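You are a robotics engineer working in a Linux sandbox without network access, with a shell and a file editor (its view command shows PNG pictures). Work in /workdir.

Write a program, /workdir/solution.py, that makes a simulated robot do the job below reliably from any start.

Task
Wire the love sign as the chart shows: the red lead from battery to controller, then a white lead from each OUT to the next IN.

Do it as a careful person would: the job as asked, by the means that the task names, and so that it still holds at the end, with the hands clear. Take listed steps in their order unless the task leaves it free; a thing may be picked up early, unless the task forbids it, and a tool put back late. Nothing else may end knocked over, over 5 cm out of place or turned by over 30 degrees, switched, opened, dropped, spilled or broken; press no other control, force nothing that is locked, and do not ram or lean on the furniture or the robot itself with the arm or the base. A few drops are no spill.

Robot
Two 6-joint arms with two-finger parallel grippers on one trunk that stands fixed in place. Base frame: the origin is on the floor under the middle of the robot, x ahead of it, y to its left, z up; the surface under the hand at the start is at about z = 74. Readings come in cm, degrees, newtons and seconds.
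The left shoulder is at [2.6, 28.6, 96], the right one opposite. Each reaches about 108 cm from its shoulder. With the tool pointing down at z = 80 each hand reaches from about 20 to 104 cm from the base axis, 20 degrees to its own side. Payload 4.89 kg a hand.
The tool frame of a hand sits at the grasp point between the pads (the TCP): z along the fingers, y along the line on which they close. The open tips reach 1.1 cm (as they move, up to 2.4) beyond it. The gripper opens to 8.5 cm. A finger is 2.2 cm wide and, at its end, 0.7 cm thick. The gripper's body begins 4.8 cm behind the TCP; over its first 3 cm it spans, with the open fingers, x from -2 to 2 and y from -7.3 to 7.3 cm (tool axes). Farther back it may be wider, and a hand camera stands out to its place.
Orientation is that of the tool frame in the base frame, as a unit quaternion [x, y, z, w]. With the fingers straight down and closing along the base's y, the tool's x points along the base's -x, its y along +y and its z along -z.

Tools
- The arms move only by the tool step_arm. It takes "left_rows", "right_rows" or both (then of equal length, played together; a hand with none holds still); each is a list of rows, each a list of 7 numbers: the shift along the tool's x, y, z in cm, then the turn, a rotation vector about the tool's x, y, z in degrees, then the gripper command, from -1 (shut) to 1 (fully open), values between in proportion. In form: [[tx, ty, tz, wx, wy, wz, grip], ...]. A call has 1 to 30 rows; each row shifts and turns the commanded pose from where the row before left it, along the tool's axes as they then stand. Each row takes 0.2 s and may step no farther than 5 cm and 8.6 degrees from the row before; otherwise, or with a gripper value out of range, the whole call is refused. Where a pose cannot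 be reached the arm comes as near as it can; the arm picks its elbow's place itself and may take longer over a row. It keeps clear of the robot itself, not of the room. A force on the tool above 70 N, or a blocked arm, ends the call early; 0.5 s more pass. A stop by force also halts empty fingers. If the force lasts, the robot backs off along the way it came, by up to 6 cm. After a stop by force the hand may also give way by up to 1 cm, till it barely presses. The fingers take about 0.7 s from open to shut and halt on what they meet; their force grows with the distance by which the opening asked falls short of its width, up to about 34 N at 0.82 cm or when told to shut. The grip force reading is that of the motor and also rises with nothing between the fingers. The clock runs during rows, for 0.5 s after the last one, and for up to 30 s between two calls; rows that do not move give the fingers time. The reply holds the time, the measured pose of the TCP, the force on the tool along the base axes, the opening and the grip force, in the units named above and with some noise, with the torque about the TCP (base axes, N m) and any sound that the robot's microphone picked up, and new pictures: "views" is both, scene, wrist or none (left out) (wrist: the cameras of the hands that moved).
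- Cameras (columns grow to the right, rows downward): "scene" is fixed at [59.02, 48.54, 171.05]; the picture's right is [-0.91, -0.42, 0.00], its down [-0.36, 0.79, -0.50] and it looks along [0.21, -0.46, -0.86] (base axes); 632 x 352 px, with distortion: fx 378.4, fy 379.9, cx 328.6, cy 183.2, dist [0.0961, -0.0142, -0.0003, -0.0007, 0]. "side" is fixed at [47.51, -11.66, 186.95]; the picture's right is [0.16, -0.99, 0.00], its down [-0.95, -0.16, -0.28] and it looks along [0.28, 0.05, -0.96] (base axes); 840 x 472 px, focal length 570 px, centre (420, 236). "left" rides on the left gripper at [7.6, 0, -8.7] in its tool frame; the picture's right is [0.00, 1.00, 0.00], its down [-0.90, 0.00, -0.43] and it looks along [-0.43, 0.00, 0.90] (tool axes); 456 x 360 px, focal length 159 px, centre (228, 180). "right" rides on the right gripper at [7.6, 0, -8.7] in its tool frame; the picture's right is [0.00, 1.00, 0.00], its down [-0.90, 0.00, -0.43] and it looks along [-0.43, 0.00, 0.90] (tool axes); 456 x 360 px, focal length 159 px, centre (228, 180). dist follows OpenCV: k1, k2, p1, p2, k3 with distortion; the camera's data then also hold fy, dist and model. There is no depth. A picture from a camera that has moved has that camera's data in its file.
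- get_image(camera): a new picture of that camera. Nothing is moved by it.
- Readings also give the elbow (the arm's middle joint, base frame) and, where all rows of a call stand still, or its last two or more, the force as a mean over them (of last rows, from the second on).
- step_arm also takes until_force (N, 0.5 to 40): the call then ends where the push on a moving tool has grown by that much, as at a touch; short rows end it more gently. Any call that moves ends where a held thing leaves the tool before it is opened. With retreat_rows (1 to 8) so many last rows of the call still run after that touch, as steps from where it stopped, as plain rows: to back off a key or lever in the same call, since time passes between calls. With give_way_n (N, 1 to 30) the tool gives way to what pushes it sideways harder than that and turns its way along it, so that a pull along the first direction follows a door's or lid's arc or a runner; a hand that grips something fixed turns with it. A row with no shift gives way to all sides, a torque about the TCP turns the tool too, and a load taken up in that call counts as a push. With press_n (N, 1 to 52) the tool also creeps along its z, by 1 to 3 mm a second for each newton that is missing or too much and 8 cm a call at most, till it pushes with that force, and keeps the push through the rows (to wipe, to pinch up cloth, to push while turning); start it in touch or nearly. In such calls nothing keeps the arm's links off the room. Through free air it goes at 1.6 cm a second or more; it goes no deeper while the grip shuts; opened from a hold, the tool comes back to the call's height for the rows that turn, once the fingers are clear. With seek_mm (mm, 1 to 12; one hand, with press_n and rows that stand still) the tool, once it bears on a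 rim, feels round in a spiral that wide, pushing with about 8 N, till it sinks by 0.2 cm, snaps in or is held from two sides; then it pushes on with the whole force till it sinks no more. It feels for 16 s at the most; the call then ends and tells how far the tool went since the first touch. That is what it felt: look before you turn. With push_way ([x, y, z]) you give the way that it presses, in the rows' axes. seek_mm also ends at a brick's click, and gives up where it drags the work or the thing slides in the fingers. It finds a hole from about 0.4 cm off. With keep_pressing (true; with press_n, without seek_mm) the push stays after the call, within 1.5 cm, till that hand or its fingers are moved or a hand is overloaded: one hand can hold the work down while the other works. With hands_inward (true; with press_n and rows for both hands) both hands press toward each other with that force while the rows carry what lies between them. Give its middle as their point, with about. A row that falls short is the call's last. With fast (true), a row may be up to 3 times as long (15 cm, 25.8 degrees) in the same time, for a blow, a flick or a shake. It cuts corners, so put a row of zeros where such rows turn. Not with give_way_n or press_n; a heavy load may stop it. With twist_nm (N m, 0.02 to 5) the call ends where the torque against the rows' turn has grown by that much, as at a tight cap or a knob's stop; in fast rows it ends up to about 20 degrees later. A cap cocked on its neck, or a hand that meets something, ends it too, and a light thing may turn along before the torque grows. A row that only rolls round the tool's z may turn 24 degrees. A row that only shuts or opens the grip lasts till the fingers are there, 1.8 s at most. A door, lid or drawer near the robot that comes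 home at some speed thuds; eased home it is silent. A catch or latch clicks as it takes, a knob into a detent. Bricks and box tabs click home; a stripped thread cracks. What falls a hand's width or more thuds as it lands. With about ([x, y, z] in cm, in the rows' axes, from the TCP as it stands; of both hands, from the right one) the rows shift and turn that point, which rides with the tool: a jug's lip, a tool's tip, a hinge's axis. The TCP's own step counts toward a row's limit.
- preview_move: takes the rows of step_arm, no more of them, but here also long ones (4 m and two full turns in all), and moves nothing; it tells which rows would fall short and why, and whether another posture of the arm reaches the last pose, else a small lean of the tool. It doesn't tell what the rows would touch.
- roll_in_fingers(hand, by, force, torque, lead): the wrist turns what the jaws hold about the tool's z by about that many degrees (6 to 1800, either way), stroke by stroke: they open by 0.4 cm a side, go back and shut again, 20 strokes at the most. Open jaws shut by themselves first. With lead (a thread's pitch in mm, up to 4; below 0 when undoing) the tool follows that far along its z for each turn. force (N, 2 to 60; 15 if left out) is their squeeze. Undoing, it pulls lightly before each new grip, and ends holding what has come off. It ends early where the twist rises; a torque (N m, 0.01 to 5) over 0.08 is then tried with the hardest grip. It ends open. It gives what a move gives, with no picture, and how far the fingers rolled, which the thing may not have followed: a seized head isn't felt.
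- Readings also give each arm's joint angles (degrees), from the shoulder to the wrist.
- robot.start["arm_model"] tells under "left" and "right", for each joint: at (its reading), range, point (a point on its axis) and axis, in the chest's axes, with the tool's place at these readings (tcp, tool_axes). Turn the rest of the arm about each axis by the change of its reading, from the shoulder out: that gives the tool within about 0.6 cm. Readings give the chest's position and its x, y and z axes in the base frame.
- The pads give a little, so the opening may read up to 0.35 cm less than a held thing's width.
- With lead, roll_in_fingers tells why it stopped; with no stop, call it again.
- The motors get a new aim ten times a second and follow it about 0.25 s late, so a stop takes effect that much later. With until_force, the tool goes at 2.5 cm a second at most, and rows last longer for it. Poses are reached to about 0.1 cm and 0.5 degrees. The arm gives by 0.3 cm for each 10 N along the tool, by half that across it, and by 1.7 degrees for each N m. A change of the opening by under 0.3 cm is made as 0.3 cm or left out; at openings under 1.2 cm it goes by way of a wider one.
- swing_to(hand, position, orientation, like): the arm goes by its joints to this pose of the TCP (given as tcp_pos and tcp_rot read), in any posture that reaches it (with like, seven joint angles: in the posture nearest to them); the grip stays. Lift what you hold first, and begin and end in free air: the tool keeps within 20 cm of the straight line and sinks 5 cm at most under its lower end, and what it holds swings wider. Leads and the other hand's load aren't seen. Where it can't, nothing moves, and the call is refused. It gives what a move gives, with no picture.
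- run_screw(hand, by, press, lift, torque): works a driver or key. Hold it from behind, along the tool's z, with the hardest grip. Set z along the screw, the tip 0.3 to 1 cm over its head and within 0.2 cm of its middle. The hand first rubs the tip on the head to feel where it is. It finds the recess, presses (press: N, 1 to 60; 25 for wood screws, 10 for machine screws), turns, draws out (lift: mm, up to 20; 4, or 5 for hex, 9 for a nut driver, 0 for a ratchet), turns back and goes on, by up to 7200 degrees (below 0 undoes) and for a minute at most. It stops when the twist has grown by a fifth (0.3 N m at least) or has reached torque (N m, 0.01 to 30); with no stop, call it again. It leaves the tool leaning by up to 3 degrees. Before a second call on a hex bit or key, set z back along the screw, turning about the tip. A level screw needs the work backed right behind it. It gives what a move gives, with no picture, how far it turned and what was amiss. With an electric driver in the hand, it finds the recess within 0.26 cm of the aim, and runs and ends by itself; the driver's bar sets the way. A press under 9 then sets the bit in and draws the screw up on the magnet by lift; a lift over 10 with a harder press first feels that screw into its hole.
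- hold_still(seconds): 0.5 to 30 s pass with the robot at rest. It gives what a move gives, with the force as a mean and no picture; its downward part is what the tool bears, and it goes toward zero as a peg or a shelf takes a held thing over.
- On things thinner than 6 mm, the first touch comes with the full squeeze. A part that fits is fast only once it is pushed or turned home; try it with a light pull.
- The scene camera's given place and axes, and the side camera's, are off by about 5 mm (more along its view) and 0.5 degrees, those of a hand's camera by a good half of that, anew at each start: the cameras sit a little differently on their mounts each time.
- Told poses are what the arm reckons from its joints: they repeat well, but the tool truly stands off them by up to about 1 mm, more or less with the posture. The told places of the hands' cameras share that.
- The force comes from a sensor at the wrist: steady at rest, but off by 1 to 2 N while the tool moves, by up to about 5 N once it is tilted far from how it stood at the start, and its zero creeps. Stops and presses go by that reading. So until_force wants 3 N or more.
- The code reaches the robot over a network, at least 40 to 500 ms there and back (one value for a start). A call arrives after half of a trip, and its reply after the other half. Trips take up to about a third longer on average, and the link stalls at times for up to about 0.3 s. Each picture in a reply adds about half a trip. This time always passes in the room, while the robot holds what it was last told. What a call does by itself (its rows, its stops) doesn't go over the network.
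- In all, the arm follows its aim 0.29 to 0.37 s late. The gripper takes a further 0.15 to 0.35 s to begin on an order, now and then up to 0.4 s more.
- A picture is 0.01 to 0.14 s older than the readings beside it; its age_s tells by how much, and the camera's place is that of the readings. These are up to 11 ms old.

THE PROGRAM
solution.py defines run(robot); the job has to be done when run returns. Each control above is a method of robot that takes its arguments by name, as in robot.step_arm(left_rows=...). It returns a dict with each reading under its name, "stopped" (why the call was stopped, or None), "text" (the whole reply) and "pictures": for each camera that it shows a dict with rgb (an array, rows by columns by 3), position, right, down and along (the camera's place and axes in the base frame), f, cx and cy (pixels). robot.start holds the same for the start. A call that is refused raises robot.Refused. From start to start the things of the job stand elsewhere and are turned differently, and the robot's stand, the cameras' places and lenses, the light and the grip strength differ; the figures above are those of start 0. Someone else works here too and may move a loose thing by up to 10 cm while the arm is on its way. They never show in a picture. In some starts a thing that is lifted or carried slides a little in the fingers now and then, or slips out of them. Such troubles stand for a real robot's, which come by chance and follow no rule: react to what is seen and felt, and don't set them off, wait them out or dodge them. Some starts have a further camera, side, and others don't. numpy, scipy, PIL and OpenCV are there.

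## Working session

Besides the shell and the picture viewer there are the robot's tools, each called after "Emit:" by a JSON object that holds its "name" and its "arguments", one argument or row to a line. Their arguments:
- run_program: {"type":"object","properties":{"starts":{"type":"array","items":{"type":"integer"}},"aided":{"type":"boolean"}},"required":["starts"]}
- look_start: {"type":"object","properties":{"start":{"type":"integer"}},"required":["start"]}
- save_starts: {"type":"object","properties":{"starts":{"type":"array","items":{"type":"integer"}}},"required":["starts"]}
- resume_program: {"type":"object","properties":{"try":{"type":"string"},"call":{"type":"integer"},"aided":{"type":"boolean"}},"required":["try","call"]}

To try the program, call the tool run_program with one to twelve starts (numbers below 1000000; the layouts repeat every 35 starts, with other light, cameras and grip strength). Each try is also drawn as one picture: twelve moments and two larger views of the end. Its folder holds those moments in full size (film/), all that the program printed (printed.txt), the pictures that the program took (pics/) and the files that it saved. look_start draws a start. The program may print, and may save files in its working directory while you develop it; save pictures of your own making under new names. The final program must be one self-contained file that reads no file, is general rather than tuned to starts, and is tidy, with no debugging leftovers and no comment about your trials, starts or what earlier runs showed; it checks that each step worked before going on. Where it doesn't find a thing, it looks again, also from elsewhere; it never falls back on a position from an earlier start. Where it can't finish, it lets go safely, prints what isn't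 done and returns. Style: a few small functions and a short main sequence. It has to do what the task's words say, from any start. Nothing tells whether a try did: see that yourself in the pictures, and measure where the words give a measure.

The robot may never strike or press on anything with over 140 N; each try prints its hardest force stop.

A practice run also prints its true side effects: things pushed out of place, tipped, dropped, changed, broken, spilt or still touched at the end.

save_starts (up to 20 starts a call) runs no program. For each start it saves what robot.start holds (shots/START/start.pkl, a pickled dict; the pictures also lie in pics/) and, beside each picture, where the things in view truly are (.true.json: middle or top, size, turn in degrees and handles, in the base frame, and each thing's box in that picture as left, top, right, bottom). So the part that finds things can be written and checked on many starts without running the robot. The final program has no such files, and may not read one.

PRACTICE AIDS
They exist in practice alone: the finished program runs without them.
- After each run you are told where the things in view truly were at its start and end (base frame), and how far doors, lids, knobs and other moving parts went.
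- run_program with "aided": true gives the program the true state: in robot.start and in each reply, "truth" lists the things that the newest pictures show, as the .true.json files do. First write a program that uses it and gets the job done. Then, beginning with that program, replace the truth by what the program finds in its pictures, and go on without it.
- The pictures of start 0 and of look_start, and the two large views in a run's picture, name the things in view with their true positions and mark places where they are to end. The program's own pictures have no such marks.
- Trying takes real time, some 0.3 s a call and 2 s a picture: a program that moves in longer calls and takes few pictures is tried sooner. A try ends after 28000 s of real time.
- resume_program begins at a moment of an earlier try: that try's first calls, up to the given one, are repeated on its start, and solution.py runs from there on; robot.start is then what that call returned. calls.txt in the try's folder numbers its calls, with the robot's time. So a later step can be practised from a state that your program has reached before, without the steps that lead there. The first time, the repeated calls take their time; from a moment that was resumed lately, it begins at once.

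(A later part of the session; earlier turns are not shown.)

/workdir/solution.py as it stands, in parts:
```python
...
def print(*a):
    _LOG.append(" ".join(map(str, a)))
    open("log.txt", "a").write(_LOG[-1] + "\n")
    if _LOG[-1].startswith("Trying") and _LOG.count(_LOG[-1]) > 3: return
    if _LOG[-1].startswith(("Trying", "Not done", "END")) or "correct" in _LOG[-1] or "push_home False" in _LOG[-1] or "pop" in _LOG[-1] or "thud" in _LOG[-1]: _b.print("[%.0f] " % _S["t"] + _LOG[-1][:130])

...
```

Emit:
{"name": "run_program", "arguments": {
  "starts": [101,104,99,103,98,97,96,73,81,92,100,102]
}}

```text
start 101: the program ran to its end; ended at 750 s after 347 calls; force stops 0; side effects: none; picture: runs/028_start101/film.png
truly, at the start (base frame, cm): red lead middle [81.6, 12.9, 74.4]; red plug middle [82.0, 27.9, 74.7], turned -3.0 degrees; red plug middle [80.2, -1.9, 74.7], turned 177.0 degrees; white lead middle [73.1, 23.5, 74.4]; white plug middle [74.5, 38.4, 74.7], turned 177.0 degrees; white plug middle [72.8, 8.6, 74.7], turned -3.0 degrees; white lead middle [65.3, 12.7, 74.3]; white plug middle [63.7, 27.5, 74.7], turned 4.0 degrees; white plug middle [66.0, -2.2, 74.7], turned -176.0 degrees; white lead middle [70.4, -24.9, 74.4]; white plug middle [76.9, -11.5, 74.7], turned 156.0 degrees; white plug middle [64.8, -38.8, 74.7], turned -24.0 degrees; white lead middle [59.2, -18.1, 74.3]; white plug middle [59.4, -3.2, 74.7], turned -3.0 degrees; white plug middle [58.0, -33.0, 74.7], turned 177.0 degrees; sign battery middle [89.2, 27.5, 76.6], turned -90.0 degrees
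truly, at the end (base frame, cm): red lead middle [75.4, 20.5, 75.1]; red plug middle [83.5, 17.6, 76.3], turned 90.0 degrees; red plug middle [83.5, 24.2, 76.3], turned -90.0 degrees; white lead middle [75.4, 8.2, 75.1]; white plug middle [83.5, 11.1, 76.3], turned 88.0 degrees; white plug middle [83.5, 4.7, 76.3], turned -88.0 degrees; white lead middle [75.3, -5.0, 75.2]; white plug middle [83.5, -1.8, 76.3], turned -89.0 degrees; white plug middle [83.5, -8.3, 76.3], turned -90.0 degrees; white lead middle [75.3, -31.1, 75.2]; white plug middle [83.5, -35.2, 76.3], turned 88.0 degrees; white plug middle [83.5, -27.7, 76.3], turned -82.0 degrees; white lead middle [75.4, -18.4, 75.2]; white plug middle [83.5, -21.3, 76.3], turned 90.0 degrees; white plug middle [83.5, -14.8, 76.3], turned -89.0 degrees
[749] END sim 749 s real 481 s calls 347

start 104: the program ran to its end; ended at 774 s after 363 calls; force stops 0; side effects: none; picture: runs/028_start104/film.png
truly, at the start (base frame, cm): red lead middle [77.4, 17.4, 74.4]; red plug middle [78.4, 32.2, 74.7], turned -6.0 degrees; red plug middle [75.4, 2.6, 74.7], turned 174.0 degrees; white lead middle [69.5, 26.4, 74.4]; white plug middle [69.0, 41.3, 74.7], turned -177.0 degrees; white plug middle [71.2, 11.5, 74.7], turned 0.0 degrees; white lead middle [71.0, 16.0, 74.3]; white plug middle [75.6, 30.1, 74.7], turned -31.0 degrees; white plug middle [69.8, 1.2, 74.7], turned -178.0 degrees; white lead middle [74.8, -30.5, 74.4]; white plug middle [74.8, -15.5, 74.7], turned -178.0 degrees; white plug middle [75.7, -45.4, 74.7], turned 2.0 degrees; white lead middle [81.3, -26.3, 74.3]; white plug middle [80.3, -11.4, 74.7], turned 2.0 degrees; white plug middle [81.4, -41.2, 74.7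], turned -178.0 degrees; sign battery middle [88.8, 28.6, 76.6], turned -86.0 degrees
truly, at the end (base frame, cm): red lead middle [75.5, 21.2, 75.1]; red plug middle [83.5, 17.8, 76.3], turned -54.0 degrees; red plug middle [83.5, 25.3, 76.3], turned -92.0 degrees; white lead middle [75.4, 8.4, 75.1]; white plug middle [83.5, 11.3, 76.3], turned 89.0 degrees; white plug middle [83.5, 4.8, 76.3], turned -92.0 degrees; white lead middle [75.3, -4.9, 75.1]; white plug middle [83.5, -1.7, 76.3], turned -89.0 degrees; white plug middle [83.5, -8.2, 76.3], turned -91.0 degrees; white lead middle [75.3, -31.0, 75.1]; white plug middle [83.5, -35.0, 76.3], turned 82.0 degrees; white plug middle [83.5, -27.7, 76.3], turned -91.0 degrees; white lead middle [75.4, -18.8, 75.2]; white plug middle [83.5, -14.7, 76.3], turned -89.0 degrees; white plug middle [83.5, -21.2, 76.3], turned -90.0 degrees
[74] Trying again: the left arm was stopped (stopped in row 3 (left hand): the held thing left the tool; the commanded pose is now the 
[774] END sim 774 s real 501 s calls 363

start 99: the program ran to its end; ended at 787 s after 371 calls; force stops 0; side effects: none; picture: runs/028_start99/film.png
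truly, at the start (base frame, cm): red lead middle [76.5, 5.0, 74.4]; red plug middle [73.4, 19.7, 74.7], turned 10.0 degrees; red plug middle [78.5, -9.8, 74.7], turned -170.0 degrees; white lead middle [71.1, 14.0, 74.4]; white plug middle [72.8, 28.8, 74.7], turned 175.0 degrees; white plug middle [70.4, -1.0, 74.7], turned -4.0 degrees; white lead middle [63.4, 19.9, 74.3]; white plug middle [64.1, 34.8, 74.7], turned -5.0 degrees; white plug middle [61.7, 5.0, 74.7], turned 175.0 degrees; white lead middle [78.7, -33.3, 74.4]; white plug middle [78.7, -18.4, 74.7], turned -178.0 degrees; white plug middle [79.6, -48.2, 74.7], turned 2.0 degrees; white lead middle [64.7, -22.6, 74.3]; white plug middle [59.8, -8.5, 74.7], turned 17.0 degrees; white plug middle [68.6, -37.0, 74.7], turned -163.0 degrees; sign battery middle [89.2, 22.5, 76.6], turned -90.0 degrees
truly, at the end (base frame, cm): red lead middle [75.4, 15.7, 75.1]; red plug middle [83.5, 12.7, 76.3], turned 88.0 degrees; red plug middle [83.5, 19.2, 76.3], turned -92.0 degrees; white lead middle [75.3, -9.8, 75.1]; white plug middle [83.5, -6.8, 76.2], turned -79.0 degrees; white plug middle [83.5, -13.3, 76.3], turned -89.0 degrees; white lead middle [75.3, 2.9, 75.2]; white plug middle [83.5, 6.2, 76.3], turned -90.0 degrees; white plug middle [83.5, -0.3, 76.3], turned -90.0 degrees; white lead middle [75.3, -36.0, 75.2]; white plug middle [83.5, -39.8, 76.3], turned 90.0 degrees; white plug middle [83.5, -32.7, 76.2], turned 96.0 degrees; white lead middle [75.3, -23.3, 75.2]; white plug middle [83.5, -19.7, 76.2], turned -80.0 degrees; white plug middle [83.5, -26.2, 76.3], turned -90.0 degrees
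[787] END sim 787 s real 517 s calls 371

start 103: the program ran to its end; ended at 719 s after 360 calls; force stops 0; side effects: none; picture: runs/028_start103/film.png
truly, at the start (base frame, cm): red lead middle [81.0, 15.3, 74.4]; red plug middle [78.1, 29.9, 74.7], turned 9.0 degrees; red plug middle [83.0, 0.5, 74.7], turned -170.0 degrees; white lead middle [78.0, 33.5, 74.4]; white plug middle [83.3, 47.4, 74.7], turned 161.0 degrees; white plug middle [73.8, 19.2, 74.7], turned -18.0 degrees; white lead middle [68.9, 24.6, 74.3]; white plug middle [66.9, 39.4, 74.7], turned 6.0 degrees; white plug middle [69.9, 9.7, 74.7], turned -174.0 degrees; white lead middle [79.1, -21.0, 74.4]; white plug middle [78.8, -6.1, 74.7], turned -177.0 degrees; white plug middle [80.4, -35.9, 74.7], turned 3.0 degrees; white lead middle [74.1, -22.6, 74.3]; white plug middle [73.4, -7.7, 74.7], turned 1.0 degrees; white plug middle [73.8, -37.5, 74.7], turned -179.0 degrees
truly, at the end (base frame, cm): red lead middle [80.4, 25.9, 75.1]; red plug middle [88.5, 22.7, 76.3], turned 87.0 degrees; red plug middle [88.5, 29.8, 76.3], turned -92.0 degrees; white lead middle [80.3, 13.2, 75.2]; white plug middle [88.5, 9.7, 76.3], turned 90.0 degrees; white plug middle [88.5, 16.2, 76.3], turned 92.0 degrees; white lead middle [80.3, 0.0, 75.2]; white plug middle [88.5, 3.2, 76.3], turned -88.0 degrees; white plug middle [88.5, -3.3, 76.3], turned -90.0 degrees; white lead middle [80.3, -26.0, 75.2]; white plug middle [88.5, -29.8, 76.3], turned 90.0 degrees; white plug middle [88.5, -22.8, 76.3], turned 95.0 degrees; white lead middle [80.3, -13.4, 75.2]; white plug middle [88.5, -16.3, 76.3], turned 89.0 degrees; white plug middle [88.5, -9.8, 76.3], turned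 113.0 degrees
[719] END sim 719 s real 469 s calls 360

start 98: the program ran to its end; ended at 741 s after 356 calls; force stops 0; side effects: none; picture: runs/028_start98/film.png
truly, at the start (base frame, cm): red lead middle [82.0, 22.3, 74.4]; red plug middle [86.3, 36.6, 74.7], turned -19.0 degrees; red plug middle [76.6, 8.3, 74.7], turned 163.0 degrees; white lead middle [79.1, 12.6, 74.3]; white plug middle [79.0, 27.5, 74.7], turned -178.0 degrees; white plug middle [80.3, -2.3, 74.7], turned 2.0 degrees; white lead middle [65.8, 15.7, 74.3]; white plug middle [69.2, 30.2, 74.7], turned -15.0 degrees; white plug middle [61.4, 1.4, 74.7], turned 165.0 degrees; white lead middle [65.1, -28.6, 74.4]; white plug middle [65.6, -13.7, 74.7], turned -180.0 degrees; white plug middle [65.7, -43.5, 74.7], turned 0.0 degrees; white lead middle [79.3, -28.4, 74.3]; white plug middle [77.9, -13.5, 74.7], turned 4.0 degrees; white plug middle [79.7, -43.3, 74.7], turned -176.0 degrees
truly, at the end (base frame, cm): red lead middle [75.2, 15.7, 75.4]; red plug middle [83.5, 19.3, 76.3], turned -94.0 degrees; red plug middle [83.5, 12.7, 76.3], turned -90.0 degrees; white lead middle [75.4, -9.7, 75.2]; white plug middle [83.5, -6.7, 76.3], turned 89.0 degrees; white plug middle [83.5, -13.2, 76.3], turned -88.0 degrees; white lead middle [75.3, 3.0, 75.2]; white plug middle [83.5, 6.2, 76.2], turned -83.0 degrees; white plug middle [83.5, -0.3, 76.3], turned -90.0 degrees; white lead middle [75.2, -22.8, 75.3]; white plug middle [83.5, -26.2, 76.3], turned 90.0 degrees; white plug middle [83.5, -19.7, 76.3], turned 90.0 degrees; white lead middle [75.3, -36.0, 75.1]; white plug middle [83.5, -39.6, 76.3], turned 94.0 degrees; white plug middle [83.5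, -32.7, 76.3], turned -95.0 degrees
[741] END sim 741 s real 464 s calls 356

start 97: the program ran to its end; ended at 767 s after 363 calls; force stops 0; side effects: none; picture: runs/028_start97/film.png
truly, at the start (base frame, cm): red lead middle [81.3, 17.2, 74.5]; red plug middle [81.0, 32.1, 74.7], turned 0.0 degrees; red plug middle [80.7, 2.3, 74.7], turned -180.0 degrees; white lead middle [81.4, 24.1, 74.3]; white plug middle [76.9, 38.3, 74.7], turned -161.0 degrees; white plug middle [86.8, 10.2, 74.7], turned 19.0 degrees; white lead middle [75.5, 24.1, 74.3]; white plug middle [71.3, 38.5, 74.7], turned 14.0 degrees; white plug middle [78.6, 9.5, 74.7], turned -166.0 degrees; white lead middle [79.8, -21.3, 74.4]; white plug middle [80.5, -6.4, 74.7], turned 179.0 degrees; white plug middle [80.2, -36.3, 74.7], turned 0.0 degrees; white lead middle [65.7, -13.6, 74.3]; white plug middle [66.5, 1.3, 74.7], turned -5.0 degrees; white plug middle [63.9, -28.4, 74.7], turned 175.0 degrees
truly, at the end (base frame, cm): red lead middle [80.2, 25.7, 75.2]; red plug middle [88.5, 29.2, 76.3], turned -91.0 degrees; red plug middle [88.5, 22.7, 76.3], turned -91.0 degrees; white lead middle [80.4, 0.4, 75.2]; white plug middle [88.5, 3.2, 76.3], turned 55.0 degrees; white plug middle [88.5, -3.2, 76.3], turned -89.0 degrees; white lead middle [80.3, 13.0, 75.2]; white plug middle [88.5, 16.2, 76.3], turned -89.0 degrees; white plug middle [88.5, 9.7, 76.3], turned -90.0 degrees; white lead middle [80.3, -25.8, 75.2]; white plug middle [88.5, -29.4, 76.3], turned 91.0 degrees; white plug middle [88.5, -22.7, 76.3], turned 92.0 degrees; white lead middle [80.3, -13.3, 75.2]; white plug middle [88.5, -16.2, 76.3], turned 80.0 degrees; white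 plug middle [88.5, -9.7, 76.3], turned -90.0 degrees
[767] END sim 767 s real 491 s calls 363

start 96: the program ran to its end; ended at 706 s after 342 calls; force stops 0; side effects: none; picture: runs/028_start96/film.png
truly, at the start (base frame, cm): red lead middle [80.1, 20.8, 74.4]; red plug middle [77.4, 35.5, 74.7], turned 8.0 degrees; red plug middle [81.8, 6.0, 74.7], turned -172.0 degrees; white lead middle [68.3, 17.4, 74.5]; white plug middle [62.1, 30.8, 74.7], turned -141.0 degrees; white plug middle [71.2, 2.8, 74.7], turned 3.0 degrees; white lead middle [68.8, 31.2, 74.3]; white plug middle [72.6, 45.7, 74.7], turned -16.0 degrees; white plug middle [64.2, 17.0, 74.7], turned 164.0 degrees; white lead middle [77.8, -26.2, 74.4]; white plug middle [80.0, -11.5, 74.7], turned 173.0 degrees; white plug middle [76.5, -41.1, 74.7], turned -7.0 degrees; white lead middle [63.9, -21.6, 74.3]; white plug middle [59.5, -7.4, 74.7], turned 16.0 degrees; white plug middle [67.4, -36.1, 74.7], turned -165.0 degrees; sign battery middle [89.2, 32.5, 76.6], turned -90.0 degrees
truly, at the end (base frame, cm): red lead middle [75.2, 25.8, 75.2]; red plug middle [83.5, 29.3, 76.3], turned -90.0 degrees; red plug middle [83.5, 22.7, 76.3], turned -90.0 degrees; white lead middle [75.4, 0.3, 75.1]; white plug middle [83.5, 3.3, 76.3], turned 88.0 degrees; white plug middle [83.5, -3.2, 76.3], turned -90.0 degrees; white lead middle [75.3, 13.0, 75.1]; white plug middle [83.5, 9.8, 76.3], turned 85.0 degrees; white plug middle [83.5, 16.3, 76.3], turned -88.0 degrees; white lead middle [75.3, -25.6, 75.3]; white plug middle [83.5, -29.2, 76.3], turned 89.0 degrees; white plug middle [83.5, -22.7, 76.3], turned 90.0 degrees; white lead middle [75.3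, -13.0, 75.1]; white plug middle [83.5, -16.2, 76.3], turned 86.0 degrees; white plug middle [83.5, -9.7, 76.3], turned -95.0 degrees
[706] END sim 706 s real 460 s calls 342

start 73: the program ran to its end; ended at 788 s after 398 calls; force stops 0; side effects: none; picture: runs/028_start73/film.png
truly, at the start (base frame, cm): red lead middle [79.4, 21.8, 74.4]; red plug middle [79.6, 36.7, 74.7], turned -3.0 degrees; red plug middle [78.2, 6.9, 74.7], turned 177.0 degrees; white lead middle [74.6, 26.7, 74.4]; white plug middle [76.0, 41.5, 74.7], turned 176.0 degrees; white plug middle [74.1, 11.7, 74.7], turned -4.0 degrees; white lead middle [64.4, 25.2, 74.3]; white plug middle [67.3, 39.8, 74.7], turned -13.0 degrees; white plug middle [60.4, 10.8, 74.7], turned 167.0 degrees; white lead middle [78.9, -20.0, 74.5]; white plug middle [78.6, -5.3, 74.7], turned -3.0 degrees; white plug middle [83.6, -33.9, 74.7], turned -154.0 degrees; white lead middle [78.0, -30.8, 74.3]; white plug middle [78.8, -15.9, 74.7], turned -4.0 degrees; white plug middle [76.3, -45.6, 74.7], turned 176.0 degrees; neon v letter middle [89.3, -24.5, 82.1], turned -90.0 degrees
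truly, at the end (base frame, cm): red lead middle [75.2, 21.1, 75.2]; red plug middle [83.5, 24.6, 76.3], turned -90.0 degrees; red plug middle [83.5, 17.7, 76.3], turned -91.0 degrees; white lead middle [75.4, 8.3, 75.1]; white plug middle [83.5, 11.2, 76.3], turned 89.0 degrees; white plug middle [83.5, 4.7, 76.3], turned -90.0 degrees; white lead middle [75.3, -4.9, 75.2]; white plug middle [83.5, -1.8, 76.3], turned -90.0 degrees; white plug middle [83.5, -8.2, 76.3], turned -90.0 degrees; white lead middle [75.3, -30.4, 75.3]; white plug middle [83.5, -34.2, 76.3], turned 90.0 degrees; white plug middle [83.5, -27.8, 76.3], turned 90.0 degrees; white lead middle [75.3, -18.3, 75.4]; white plug middle [83.5, -21.3, 76.3], turned -89.0 degrees; white plug middle [83.5, -14.7, 76.3], turned -89.0 degrees
[788] END sim 788 s real 518 s calls 398

start 81: the program ran to its end; ended at 761 s after 350 calls; force stops 0; side effects: none; picture: runs/028_start81/film.png
truly, at the start (base frame, cm): red lead middle [85.7, 32.5, 74.4]; red plug middle [83.8, 47.3, 74.7], turned 5.0 degrees; red plug middle [86.6, 17.5, 74.7], turned -175.0 degrees; white lead middle [74.7, 20.4, 74.4]; white plug middle [75.5, 35.3, 74.7], turned 179.0 degrees; white plug middle [75.0, 5.4, 74.7], turned -1.0 degrees; white lead middle [71.3, 21.5, 74.3]; white plug middle [71.3, 36.4, 74.7], turned -2.0 degrees; white plug middle [70.3, 6.6, 74.7], turned 178.0 degrees; white lead middle [74.7, -21.8, 74.3]; white plug middle [70.4, -7.6, 74.7], turned -161.0 degrees; white plug middle [80.0, -35.8, 74.7], turned 19.0 degrees; white lead middle [78.2, -13.5, 74.4]; white plug middle [82.0, 0.9, 74.7], turned -17.0 degrees; white plug middle [73.3, -27.6, 74.7], turned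 163.0 degrees
truly, at the end (base frame, cm): red lead middle [80.3, 26.1, 75.2]; red plug middle [88.5, 30.0, 76.3], turned -91.0 degrees; red plug middle [88.5, 22.7, 76.3], turned -90.0 degrees; white lead middle [80.4, 13.3, 75.1]; white plug middle [88.5, 16.2, 76.3], turned 90.0 degrees; white plug middle [88.5, 9.7, 76.3], turned -92.0 degrees; white lead middle [80.3, -0.2, 75.2]; white plug middle [88.5, 3.2, 76.2], turned -83.0 degrees; white plug middle [88.5, -3.3, 76.3], turned -90.0 degrees; white lead middle [80.4, -25.8, 75.2]; white plug middle [88.5, -22.8, 76.3], turned 142.0 degrees; white plug middle [88.5, -29.3, 76.3], turned -91.0 degrees; white lead middle [80.3, -13.0, 75.2]; white plug middle [88.5, -16.3, 76.3], turned 90.0 degrees; white plug middle [88.5, -9.8, 76.3], turned 91.0 degrees
[761] END sim 761 s real 476 s calls 350

start 92: the program ran to its end; ended at 697 s after 359 calls; force stops 0; side effects: none; picture: runs/028_start92/film.png
truly, at the start (base frame, cm): red lead middle [86.3, 21.7, 74.4]; red plug middle [89.2, 36.3, 74.7], turned -13.0 degrees; red plug middle [82.5, 7.2, 74.7], turned 167.0 degrees; white lead middle [73.5, 19.2, 74.4]; white plug middle [74.5, 34.1, 74.7], turned 178.0 degrees; white plug middle [73.5, 4.3, 74.7], turned -2.0 degrees; white lead middle [80.4, 9.1, 74.3]; white plug middle [78.3, 23.8, 74.7], turned 6.0 degrees; white plug middle [81.6, -5.8, 74.7], turned -174.0 degrees; white lead middle [81.6, -35.8, 74.4]; white plug middle [85.3, -21.3, 74.7], turned 168.0 degrees; white plug middle [78.8, -50.4, 74.7], turned -12.0 degrees; white lead middle [74.1, -22.3, 74.3]; white plug middle [77.2, -7.7, 74.7], turned -14.0 degrees; white plug middle [70.1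, -36.7, 74.7], turned 166.0 degrees
truly, at the end (base frame, cm): red lead middle [80.3, 15.7, 75.2]; red plug middle [88.5, 19.6, 76.3], turned -90.0 degrees; red plug middle [88.5, 12.7, 76.3], turned -90.0 degrees; white lead middle [80.3, 3.1, 75.2]; white plug middle [88.5, 6.2, 76.3], turned 89.0 degrees; white plug middle [88.5, -0.2, 76.3], turned -94.0 degrees; white lead middle [80.4, -10.5, 75.1]; white plug middle [88.5, -13.3, 76.3], turned 84.0 degrees; white plug middle [88.5, -6.7, 76.3], turned -92.0 degrees; white lead middle [80.3, -36.2, 75.2]; white plug middle [88.5, -40.3, 76.3], turned 89.0 degrees; white plug middle [88.5, -32.7, 76.3], turned 91.0 degrees; white lead middle [80.3, -23.0, 75.1]; white plug middle [88.5, -26.2, 76.3], turned -89.0 degrees; white plug middle [88.5, -19.8, 76.3], turned -91.0 degrees
[697] END sim 697 s real 476 s calls 359

start 100: the program ran to its end; ended at 686 s after 341 calls; force stops 0; side effects: none; picture: runs/028_start100/film.png
truly, at the start (base frame, cm): red lead middle [76.1, 15.8, 74.4]; red plug middle [75.1, 30.7, 74.7], turned 2.0 degrees; red plug middle [76.1, 0.9, 74.7], turned -178.0 degrees; white lead middle [72.4, 30.0, 74.4]; white plug middle [72.1, 44.9, 74.7], turned -177.0 degrees; white plug middle [73.7, 15.1, 74.7], turned 3.0 degrees; white lead middle [64.7, 16.7, 74.3]; white plug middle [64.8, 31.6, 74.7], turned -2.0 degrees; white plug middle [63.6, 1.8, 74.7], turned 178.0 degrees; white lead middle [79.6, -21.0, 74.4]; white plug middle [79.1, -6.1, 74.7], turned -176.0 degrees; white plug middle [81.1, -35.8, 74.7], turned 4.0 degrees; white lead middle [71.0, -17.0, 74.3]; white plug middle [70.3, -2.1, 74.7], turned 1.0 degrees; white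 plug middle [70.8, -31.9, 74.7], turned -179.0 degrees
truly, at the end (base frame, cm): red lead middle [75.3, 20.7, 75.3]; red plug middle [83.5, 24.2, 76.3], turned -91.0 degrees; red plug middle [83.5, 17.7, 76.3], turned -90.0 degrees; white lead middle [75.4, 8.2, 75.2]; white plug middle [83.5, 11.2, 76.3], turned 93.0 degrees; white plug middle [83.5, 4.7, 76.3], turned -90.0 degrees; white lead middle [75.3, -5.5, 75.2]; white plug middle [83.4, -1.8, 76.2], turned -80.0 degrees; white plug middle [83.5, -8.3, 76.3], turned -90.0 degrees; white lead middle [75.3, -30.6, 75.3]; white plug middle [83.5, -34.2, 76.3], turned 90.0 degrees; white plug middle [83.5, -27.7, 76.3], turned 89.0 degrees; white lead middle [75.3, -18.1, 75.2]; white plug middle [83.5, -21.3, 76.3], turned 97.0 degrees; white plug middle [83.5, -14.8, 76.2], turned -99.0 degrees
[686] END sim 686 s real 449 s calls 341

start 102: the program ran to its end; ended at 803 s after 353 calls; force stops 0; side effects: none; picture: runs/028_start102/film.png
truly, at the start (base frame, cm): red lead middle [82.0, 21.7, 74.4]; red plug middle [78.2, 36.1, 74.7], turned 13.0 degrees; red plug middle [84.8, 7.0, 74.7], turned -167.0 degrees; white lead middle [74.1, 16.0, 74.4]; white plug middle [74.3, 30.9, 74.7], turned -179.0 degrees; white plug middle [75.0, 1.1, 74.7], turned 2.0 degrees; white lead middle [70.0, 3.0, 74.3]; white plug middle [70.8, 17.9, 74.7], turned -5.0 degrees; white plug middle [68.3, -11.9, 74.7], turned 175.0 degrees; white lead middle [79.1, -37.6, 74.5]; white plug middle [70.8, -25.6, 74.7], turned -127.0 degrees; white plug middle [82.9, -51.9, 74.7], turned 6.0 degrees; white lead middle [79.4, -27.0, 74.3]; white plug middle [79.6, -12.1, 74.7], turned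 -3.0 degrees; white plug middle [78.1, -41.9, 74.7], turned 177.0 degrees; neon e letter middle [94.3, -42.5, 82.2], turned -90.0 degrees
truly, at the end (base frame, cm): red lead middle [80.3, 16.0, 75.2]; red plug middle [88.5, 19.5, 76.3], turned -90.0 degrees; red plug middle [88.5, 12.7, 76.3], turned -90.0 degrees; white lead middle [80.3, 3.2, 75.0]; white plug middle [88.5, 6.2, 76.2], turned 84.0 degrees; white plug middle [88.5, -0.2, 76.3], turned -96.0 degrees; white lead middle [80.4, -23.5, 75.2]; white plug middle [88.5, -26.2, 76.3], turned -80.0 degrees; white plug middle [88.5, -19.7, 76.3], turned -89.0 degrees; white lead middle [80.3, -35.7, 75.3]; white plug middle [88.5, -39.2, 76.3], turned 90.0 degrees; white plug middle [88.5, -32.7, 76.3], turned 90.0 degrees; white lead middle [80.3, -10.3, 75.1]; white plug middle [88.5, -13.2, 76.3], turned 91.0 degrees; white plug middle [88.5, -6.7, 76.3], turned -88.0 degrees
[803] END sim 803 s real 503 s calls 353
```

```bash
cd /workdir && cat build.sh && ./build.sh final && cmp solution.py src/sol.py && echo same && python3 -c "import solution; print('import ok')" && wc -l solution.py && grep -nE "open\(|pickle|truth|imwrite|\.save\(|debug|DEBUG" solution.py
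```

```text
#!/bin/bash
cd /workdir
if [ "$1" = final ]; then cp src/sol.py solution.py; else cat src/sol.py src/debug.py > solution.py; fi
python -c "import solution" && wc -l src/sol.py
828 src/sol.py
same
import ok
828 solution.py
```

```bash
cd /workdir && sed -n 1,420p src/sol.py
```

```text
"""Wire the love sign: the red lead from battery to controller, then a white lead from each OUT to the next IN.

The hand cameras find the sockets, the plugs and the run of each cord. A lead is lifted by one plug, laid out
straight and clicked into an OUT; its cord is then followed to the other plug, which is clicked into the next IN.
Lengths are in cm, angles in degrees, forces in newtons.
"""
from collections import namedtuple
from functools import partial
from itertools import product

import cv2
import numpy as np
from scipy.optimize import least_squares
from scipy.spatial.transform import Rotation

# The sign and its leads.
BOXES = ("battery", "controller", "l", "o", "v", "e")
NOMINAL_TABLE = 74.0
BOX_WIDTH, BOX_HEIGHT, LETTER_SETBACK, LETTER_HEIGHT = 11.8, 5.2, 6.0, 24.0
SOCKET_HEIGHT, SOCKET_PITCH, RING_RADIUS = 2.2, 6.5, 1.0
PLUG_RADIUS, PLUG_HALF, PIN_LENGTH, PLUG_TAIL, HOME_DEPTH = 0.7, 1.5, 1.0, 2.5, 2.1
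CORD_RADIUS, CORD_LENGTH, LOOP_DEPTH = 0.22, 25.0, 17.0

# The arms; the gripper's and the hand camera's corners are in tool axes, from the point between the fingertips.
ARM_LENGTH, ARM_OFFSET, WRIST_LINK, WRIST_TO_TCP = 79.5, 13.3, 10.0, 24.2
FULL_OPENING, NARROW_OPENING, GRIP_DEPTH = 8.5, 2.4, 1.85
FINGER_OUTLINE = ((2.0, 0.6), (2.4, -4.0), (4.0, -4.4), (4.6, -5.6))
GRIPPER_CORNERS = np.array([(x, side * y, z) for x in (-1.3, 1.3) for side in (-1, 1) for y, z in FINGER_OUTLINE]
                           + [(10.5, -2.5, -10.0), (10.5, 2.5, -10.0)])

# Handling; a grip is the range of openings that it may read.
PLUG_GRIP, CORD_GRIP = (1.15, 1.6), (0.1, 0.43)
LEAN, HOLD_BACK, PLUG_SAG = 5.0, 0.35, 0.12
HANG_HEIGHT, LANDING_DISTANCE = 34.0, 24.7
ATTEMPTS = 14

# Looking; a view of a socket is the hand's place in front of it, to its left and above it, and the hand's lean.
CLOSE_VIEWS = ((4.5, -5.5, 5.0, LEAN), (4.5, 5.5, 5.0, LEAN), (5.5, -3.5, 6.0, 30.0))
WIDE_VIEWS = ((15.0, -5.0, 9.0, 30.0), (15.0, 9.0, 9.0, 30.0), (15.0, -14.0, 9.0, 30.0))
PIXEL, CORD_STEP = 0.125, 0.5
UP = np.array([0.0, 0.0, 1.0])

Plug = namedtuple("Plug", "point yaw score")
Ring = namedtuple("Ring", "point red pixel")
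Lead = namedtuple("Lead", "plug path far clutter")
Hold = namedtuple("Hold", "hand point yaw roll back lead")


class Setback(Exception):
    """A step did not work."""


def heading(yaw):
    yaw = np.radians(yaw)
    return np.stack([np.cos(yaw), np.sin(yaw), 0 * yaw], -1)


def bearing(vector):
    return np.degrees(np.arctan2(vector[..., 1], vector[..., 0]))


def wrap(angle):
    return (angle + 180.0) % 360.0 - 180.0


def gap(a, b):
    return np.linalg.norm((a - b)[..., :2], axis=-1)


def placed(offsets, point, yaw):
    """Points given as (ahead, left) of a place on the table, in the base frame."""
    return point + offsets[..., :1] * heading(yaw) + offsets[..., 1:2] * heading(yaw + 90.0)


def lattice(ahead, left):
    return np.array(list(product(ahead, left)), float)


# ---------------------------------------------------------------- seeing

class Camera:
    """A hand camera's picture, with its pose corrected by the mount's error."""

    def __init__(self, picture, mount):
        axes = np.array([picture["right"], picture["down"], picture["along"]], float)
        self.picture, self.rgb = picture, picture["rgb"]
        self.position = np.asarray(picture["position"], float) + mount[:3] @ axes
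        self.axes = Rotation.from_rotvec(mount[3:], degrees=True).as_matrix() @ axes
        self.f, self.centre = picture["f"], np.array([picture["cx"], picture["cy"]]) - 0.5

    def project(self, points):
        local = (points - self.position) @ self.axes.T
        return self.centre + self.f * local[..., :2] / np.maximum(local[..., 2:], 1e-3)

    def meet(self, pixels, point, normal):
        rays = ((pixels - self.centre) / self.f) @ self.axes[:2] + self.axes[2]
        return self.position + rays * ((point - self.position) @ normal / (rays @ normal))[..., None]


def ring_centre(camera, outline, level, facing):
    """The middle of an outline, if it is a circle of a socket ring's size on an upright face."""
    rough = camera.meet(outline.mean(0), level * UP, UP)
    if not 0 < (rough - camera.position) @ camera.axes[2] < 60:
        return None
    edge = camera.meet(outline, rough, heading(facing))
    flat = np.c_[edge @ heading(facing + 90.0), edge[:, 2]].astype(np.float32)
    middle, sizes, _ = cv2.fitEllipse(flat)
    if min(sizes) < 1.6 * RING_RADIUS or max(sizes) > 2.6 * RING_RADIUS:
        return None
    if abs(cv2.contourArea(flat) / (np.pi * sizes[0] * sizes[1] / 4) - 1) > 0.03:
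        return None
    return (rough @ heading(facing)) * heading(facing) + middle[0] * heading(facing + 90.0) + middle[1] * UP


def find_rings(camera, level, facing=0.0):
    """The empty sockets in a picture: bright rings with a dark hole, at the given height."""
    zoom, found, rings = 3, [], []
    bright = cv2.resize(camera.rgb[..., 0], None, fx=zoom, fy=zoom, interpolation=cv2.INTER_CUBIC)
    for threshold in range(55, 200, 15):
        contours, tree = cv2.findContours((bright > threshold).astype(np.uint8), cv2.RETR_CCOMP, cv2.CHAIN_APPROX_NONE)
        for contour, (_, _, child, parent) in zip(contours, tree[0] if contours else []):
            if parent >= 0 or child < 0 or not 30 < len(contour) < 500:
                continue
            if not 0.02 < cv2.contourArea(contours[child]) / cv2.contourArea(contour) < 0.2:
                continue
            outline = (contour[:, 0] + 0.5) / zoom - 0.5
            centre = ring_centre(camera, outline, level, facing)
            if centre is not None:
                u, v = np.round(0.65 * outline + 0.35 * outline.mean(0)).astype(int).T
                colour = np.median(camera.rgb[v, u], 0)
                found.append([*camera.project(centre), colour[1] < 0.7 * colour[0]])
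    found = np.array(found)
    while len(found):
        same = gap(found, found[0]) < 3
        pixel, red = np.median(found[same, :2], 0), found[same, 2].mean() > 0.5
        rings.append(Ring(camera.meet(pixel, level * UP, UP), red, pixel))
        found = found[~same]
    return rings


class Row:
    """The line of the boxes' front faces, with the sockets in order from the battery's OUT on."""

    def __init__(self, sockets):
        self.sockets, self.clicked = np.array(sockets), np.zeros(len(sockets), bool)
        inner = self.sockets[1:-1]
        self.facing = np.median([bearing(a - b) for a, b in zip(inner, inner[4:])]) - 90.0
        self.inward, self.left = heading(self.facing), heading(self.facing + 90.0)
        self.face = np.median(inner @ self.inward)
        self.level = np.median(inner[:, 2])
        self.table = self.level - SOCKET_HEIGHT

    def depth(self, points):
        return self.face - points @ self.inward

    def beside(self, points, margin):
        reach = (BOX_WIDTH + SOCKET_PITCH) / 2 + margin
        along = points @ self.left
        return (along < self.sockets[0] @ self.left + reach) & (along > self.sockets[-1] @ self.left - reach)

    def hides(self, points, eye):
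        share = self.depth(eye) / np.maximum(self.depth(eye) - self.depth(points), 1e-3)
        crossing = eye + (points - eye) * share[..., None]
        return (self.depth(points) < 0.1) & (self.beside(points, 0.5) | self.beside(crossing, 0.5))

    def seat(self, index):
        return self.sockets[index] - PLUG_HALF * self.inward

    def locate(self, camera, index):
        """Take a socket's place from its ring in a picture; false if the ring is not seen."""
        for ring in find_rings(camera, self.level, self.facing):
            nearest = np.abs((self.sockets - ring.point) @ self.left).argmin()
            if nearest == index and gap(ring.point, self.sockets[index]) < 12.0:
                self.sockets[index] = ring.point
                return True
        return False

    def seated(self, plug):
        aside = np.abs((self.sockets[self.clicked] - plug.point) @ self.left)
        return self.depth(plug.point) < 3.0 and abs(wrap(plug.yaw - self.facing)) < 45 and np.any(aside < 1.8)

    def among_loops(self, points):
        """Which points lie where the finished leads run."""
        middles = self.sockets.reshape(-1, 2, 3).mean(1)[self.clicked[::2] & self.clicked[1::2]]
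        aside = np.abs((points[..., None, :] - middles) @ self.left)
        return np.any(aside < 5.0, -1) & (self.depth(points) < LOOP_DEPTH)

    def blocks(self, points):
        depth, height = self.depth(points), points[..., 2] - self.table
        inside = (depth < 0.3) & (height < BOX_HEIGHT + 0.3) | (depth < -LETTER_SETBACK) & (height < LETTER_HEIGHT)
        return bool(np.any(inside & self.beside(points, 1.0)))


class Map:
    """The table seen from above: how strongly each spot looks like a red or a white lead."""

    def __init__(self, cameras, row, height=0.5):
        middle = row.sockets.mean(0)
        self.corner = np.array([middle[0] - 38.0, middle[1] - 72.0, row.table + height])
        spots = self.corner + PIXEL * np.moveaxis(np.mgrid[:int(52 / PIXEL), :int(144 / PIXEL), :1][..., 0], 0, -1)
        nearest = np.full(spots.shape[:2], np.inf)
        self.layers = {red: np.zeros(spots.shape[:2], np.float32) for red in (True, False)}
        for camera in cameras:
            pixels = camera.project(spots).astype(np.float32)
            above_fingers = (pixels > 0).all(-1) & (pixels < [camera.rgb.shape[1] - 1, camera.centre[1] + 12]).all(-1)
            distance = np.linalg.norm(spots - camera.position, axis=-1)
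            better = above_fingers & ~row.hides(spots, camera.position) & (distance < nearest)
            nearest[better] = distance[better]
            view = cv2.remap(camera.rgb, pixels, None, cv2.INTER_CUBIC, borderMode=cv2.BORDER_REPLICATE)
            for red, layer in self.contrast(view).items():
                self.layers[red][better] = layer[better]

    @staticmethod
    def contrast(view):
        ground = cv2.medianBlur(view, int(5.5 / PIXEL) | 1).astype(np.float32) + 1
        view = cv2.GaussianBlur(view.astype(np.float32), None, 0.6) + 1
        disc = cv2.getStructuringElement(cv2.MORPH_ELLIPSE, (int(3.0 / PIXEL) | 1,) * 2)
        grey = np.maximum(ground[..., 1], cv2.morphologyEx(view[..., 1], cv2.MORPH_OPEN, disc))
        red = ground[..., 1] / ground[..., 0] - view[..., 1] / view[..., 0]
        return {True: np.clip((red - 0.06) / 0.25, 0, 1), False: np.clip((view[..., 1] / grey - 1.05) / 0.22, 0, 1)}

    def pixels(self, points):
        return ((points - self.corner)[..., 1::-1] / PIXEL).astype(np.float32)

    def sample(self, layer, points):
        pixels = self.pixels(points)
        values = cv2.remap(layer, pixels.reshape(-1, *pixels.shape[-2:]), None, cv2.INTER_LINEAR)
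        return values.reshape(pixels.shape[:-1])

    def lead(self, plug, path, far):
        """A lead, with a way to look up where all the others lie."""
        others, body = np.maximum(*self.layers.values()), lattice((-PLUG_HALF, PLUG_HALF), (0.0,))
        for points, width in [(path, 1.0)] + [(placed(body, end.point, end.yaw), 2.0) for end in (plug, far) if end]:
            cv2.polylines(others, [self.pixels(points).round().astype(np.int32)], False, 0, int(width / PIXEL))
        return Lead(plug, path, far, partial(self.sample, others))

    def fit_plug(self, layer, point, yaw):
        """Slide and turn the outline of a plug until it lies best on the layer."""
        spots = lattice(np.arange(-3.6, 3.7, 0.15), np.arange(-1.125, 1.2, 0.15))
        ahead, aside = spots[:, 0], np.abs(spots[:, 1])
        body = (np.abs(ahead) < PLUG_HALF) & (aside < PLUG_RADIUS)
        tail = (ahead < -PLUG_HALF) & (aside < np.where(ahead > -PLUG_TAIL, 0.3, CORD_RADIUS))
        pin = (ahead > PLUG_HALF) & (ahead < PLUG_HALF + PIN_LENGTH + 0.2) & (aside < 0.4)
        weights = np.where(body | tail, 1.0, np.where(pin, 0.0, np.where(np.abs(ahead) > 2.4, -0.3, -0.7)))
        weights /= weights[weights > 0].sum()
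        moves = np.array(list(product((0, -1, 1), repeat=3)), float)
        for size in (0.3, 0.3, 0.2, 0.2, 0.1, 0.1, 0.05, 0.05, 0.025):
            points, yaws = placed(size * moves, point, yaw), yaw + 30 * size * moves[:, 2]
            scores = self.sample(layer, placed(spots, points[:, None], yaws[:, None])) @ weights
            point, yaw = points[scores.argmax()], yaws[scores.argmax()]
        return Plug(point, wrap(yaw), scores.max())

    def plugs(self, red):
        layer = self.layers[red]
        disc = cv2.getStructuringElement(cv2.MORPH_ELLIPSE, (int(1.3 / PIXEL) | 1,) * 2).astype(np.float32)
        solid = cv2.GaussianBlur(cv2.filter2D(layer, -1, disc / disc.sum()), None, 0.4 / PIXEL)
        peaks = np.argwhere((solid > 0.55) & (solid == cv2.dilate(solid, disc.astype(np.uint8))))
        fits = [self.fit_plug(layer, self.corner + PIXEL * np.r_[peak, 0], yaw)
                for peak in peaks for yaw in np.arange(0.0, 360.0, 60.0)]
        plugs = []
        for fit in sorted(fits, key=lambda fit: -fit.score):
            if fit.score > 0.62 and all(gap(fit.point, plug.point) > 1.3 for plug in plugs):
                plugs.append(fit)
        return plugs

    def trace(self, red, start, ends):
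        """Follow the cord from one plug; gives its path and which of the other plugs it runs into, if any."""
        layer = cv2.GaussianBlur(self.layers[red], None, 0.1 / PIXEL)
        paths = (start.point - PLUG_TAIL * heading(start.yaw))[None, None]
        yaws, costs = np.array([start.yaw + 180.0]), np.zeros(1)
        turns = np.array([0.0, -5.0, 5.0, -11.0, 11.0, -18.0, 18.0])
        options = []
        for count in range(1, int(1.15 * CORD_LENGTH / CORD_STEP)):
            yaws = (yaws[:, None] + turns).ravel()
            points = np.repeat(paths[:, -1], len(turns), 0) + CORD_STEP * heading(yaws)
            strength = self.sample(layer, points)
            costs = (costs[:, None] + (turns / 25) ** 2).ravel() + (1 - strength) ** 2
            order = np.argsort(costs)
            keys = np.round(points[order, :2] / 0.3) @ [1e6, 1e3] + np.round(yaws[order] % 360 / 10)
            keep = order[np.sort(np.unique(keys, return_index=True)[1])[:500]]
            paths = np.concatenate([paths[keep // len(turns)], points[keep, None]], 1)
            yaws, costs = yaws[keep], costs[keep]
            if count == int(0.94 * CORD_LENGTH / CORD_STEP):
                visible = np.flatnonzero(self.sample(layer, paths[0]) > 0.4).max(initial=0)
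                options.append((costs[0] + 5.0, paths[0, :visible + 1], None))
            for end in ends:
                miss = gap(paths[:, -1], end.point - PLUG_TAIL * heading(end.yaw))
                total = costs + (miss / 0.4) ** 2 + (wrap(yaws - end.yaw) / 25) ** 2
                total += ((count * CORD_STEP - CORD_LENGTH) / 1.5) ** 2
                options.append((total.min(), paths[total.argmin()], end))
        return min(options, key=lambda option: option[0])[1:]

    def follow(self, red, start, plugs):
        """Trace a cord, but believe only in a far plug whose own cord leads back."""
        end = start
        while True:
            plugs = [plug for plug in plugs if plug is not end]
            path, end = self.trace(red, start, plugs)
            if end is None or self.trace(red, end, [start] + [plug for plug in plugs if plug is not end])[1] is start:
                return path, end


def calibrate(pictures, level):
    """The camera mount's error and the sockets' height that agree best with the rings in all the pictures."""
    rings, sights = [], []
    for number, picture in enumerate(pictures):
        camera = Camera(picture, np.zeros(6))
        for ring in find_rings(camera, level):
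            if np.linalg.norm(ring.point - camera.position) < 32:
                same = [i for i, known in enumerate(rings) if gap(known.point, ring.point) < 2.5] or [len(rings)]
                rings += [ring] * (same[0] == len(rings))
                sights.append((number, same[0], ring.pixel))
    if len(sights) < len(rings) + 6:
        raise Setback("too few sockets are in sight")

    def misses(values):
        cameras, points = [Camera(picture, values[:6]) for picture in pictures], values[7:].reshape(-1, 3)
        pixels = [cameras[number].project(points[i]) - pixel for number, i, pixel in sights]
        return np.r_[np.ravel(pixels) / 0.25, values[:6] / 0.27, (points[:, 2] - values[6]) / 0.01]

    values = least_squares(misses, np.r_[np.zeros(6), level, np.ravel([r.point for r in rings])], loss="soft_l1").x
    return values[:6], values[6]


# ---------------------------------------------------------------- moving

class Hand:
    """One arm, steered by the point between its fingertips and the tool's yaw, forward lean and sideways roll."""

    def __init__(self, robot, side):
        self.robot, self.side, self.reply = robot, side, robot.start
        self.sign = 1.0 if side == "left" else -1.0
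        self.base = np.add(robot.start["chest position"], robot.start["arm_model"][side]["point"][0])
        self.home = self.base + [44.0, 13.0 * self.sign, 6.0]
        self.yaw, self.lean, self.roll, self.mount = 0.0, 0.0, 0.0, np.zeros(6)
        self.opening, self.widths, self.sounds = FULL_OPENING, None, ""

    def read(self, name):
        return np.array(self.reply[f"{self.side}_{name}"], float)

    @property
    def rotation(self):
        return Rotation.from_quat(self.read("tcp_rot"))

    @property
    def point(self):
        return self.read("tcp_pos") + self.rotation.apply(GRIP_DEPTH * UP)

    @property
    def clicked(self):
        return self.sounds.rfind("snap") > self.sounds.rfind("pop")

    def arm_plane(self, wrist):
        return bearing(wrist - self.base) + self.sign * np.degrees(np.arcsin(ARM_OFFSET / gap(wrist, self.base)))

    def posture(self, point, yaw, lean=LEAN, roll=0.0):
        """The tool's rotation at a pose, and how far it had to be tipped for the arm to reach."""
        tips = np.arange(0.0, 46.0)
        rotations = (Rotation.from_rotvec(tips[:, None] * heading(self.arm_plane(point) - 90.0), degrees=True)
                     * Rotation.from_euler("ZXY", [yaw, roll, 180.0 - lean], degrees=True))
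        fingers = rotations.apply(UP)
        wrists = point - (WRIST_TO_TCP + GRIP_DEPTH) * fingers
        links = np.cross(fingers, heading(self.arm_plane(wrists) + 90.0))
        spans = wrists - WRIST_LINK * links / np.linalg.norm(links, axis=1, keepdims=True) - self.base
        least = np.maximum(np.linalg.norm(spans, axis=1), np.hypot(ARM_LENGTH, ARM_OFFSET)).argmin()
        return rotations[least], tips[least]

    def reaches(self, point, yaw, roll=0.0):
        return self.posture(point, yaw, LEAN, roll)[1] == 0 and abs(wrap(yaw - self.arm_plane(point))) < 165

    def within_reach(self, point):
        """The point itself, or the nearest one toward the shoulder that the tipped hand can get to."""
        while self.posture(point, self.yaw)[1] > 35:
            point = point + heading(bearing(self.base - point))
        return point

    def rows_to(self, frames):
        position, rotation, rows = self.read("tcp_pos"), self.rotation, []
        for point, goal in frames:
            shift = point - goal.apply(GRIP_DEPTH * UP) - position
            turn = (rotation.inv() * goal).as_rotvec(degrees=True)
            count = int(max(np.linalg.norm(shift) / 4.9, np.linalg.norm(turn) / 8.4)) + 1
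            for _ in range(count):
                rows.append([*rotation.inv().apply(shift / count), *turn / count])
                rotation = rotation * Rotation.from_rotvec(turn / count, degrees=True)
            position = position + shift
        return rows

    def send(self, rows, **options):
        rows = [[*map(float, row), 2 * self.opening / FULL_OPENING - 1] for row in rows]
        for first in range(0, len(rows), 30):
            self.reply = self.robot.step_arm(**{f"{self.side}_rows": rows[first:first + 30]}, **options)
            self.sounds += str(self.reply.get("heard"))
            if self.reply["stopped"]:
                break

    def move(self, points, yaw=None, lean=LEAN, roll=0.0, pace=4.0, **options):
        """Go through the points, turning the tool on the way to the first; true unless stopped."""
        points, frames = np.atleast_2d(points), []
        plane = self.arm_plane(points[0])
        yaw = self.yaw if yaw is None else plane + wrap(yaw - plane)
        poses = [np.r_[self.point, self.yaw, self.lean, self.roll]]
        poses += [np.r_[point, yaw, lean, roll] for point in points]
        for a, b in zip(poses, poses[1:]):
            count = int(max(np.linalg.norm((b - a)[:3]) / pace, np.linalg.norm((b - a)[3:]) / 7.5)) + 1
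            frames += [(pose[:3], self.posture(pose[:3], *pose[3:])[0]) for pose in np.linspace(a, b, count + 1)[1:]]
        self.send(self.rows_to(frames) + [np.zeros(6)], **options)
        self.yaw, self.lean, self.roll = yaw, lean, roll
        return not self.reply["stopped"]

    def go(self, points, *angles, **options):
        if not self.move(points, *angles, **options):
            raise Setback(f"the {self.side} arm was stopped ({self.reply['stopped']})")

    def press(self, way, force, pivot, dip):
        """Push along a level way while dipping the held thing's nose about a point."""
        inverse = self.rotation.inv()
        self.send([[0.0, 0.0, 0.0, 0.0, dip / 3, 0.0]] * 3 + [np.zeros(6)] * 2, press_n=force,
                  push_way=inverse.apply(way).tolist(), about=inverse.apply(pivot - self.read("tcp_pos")).tolist())
```

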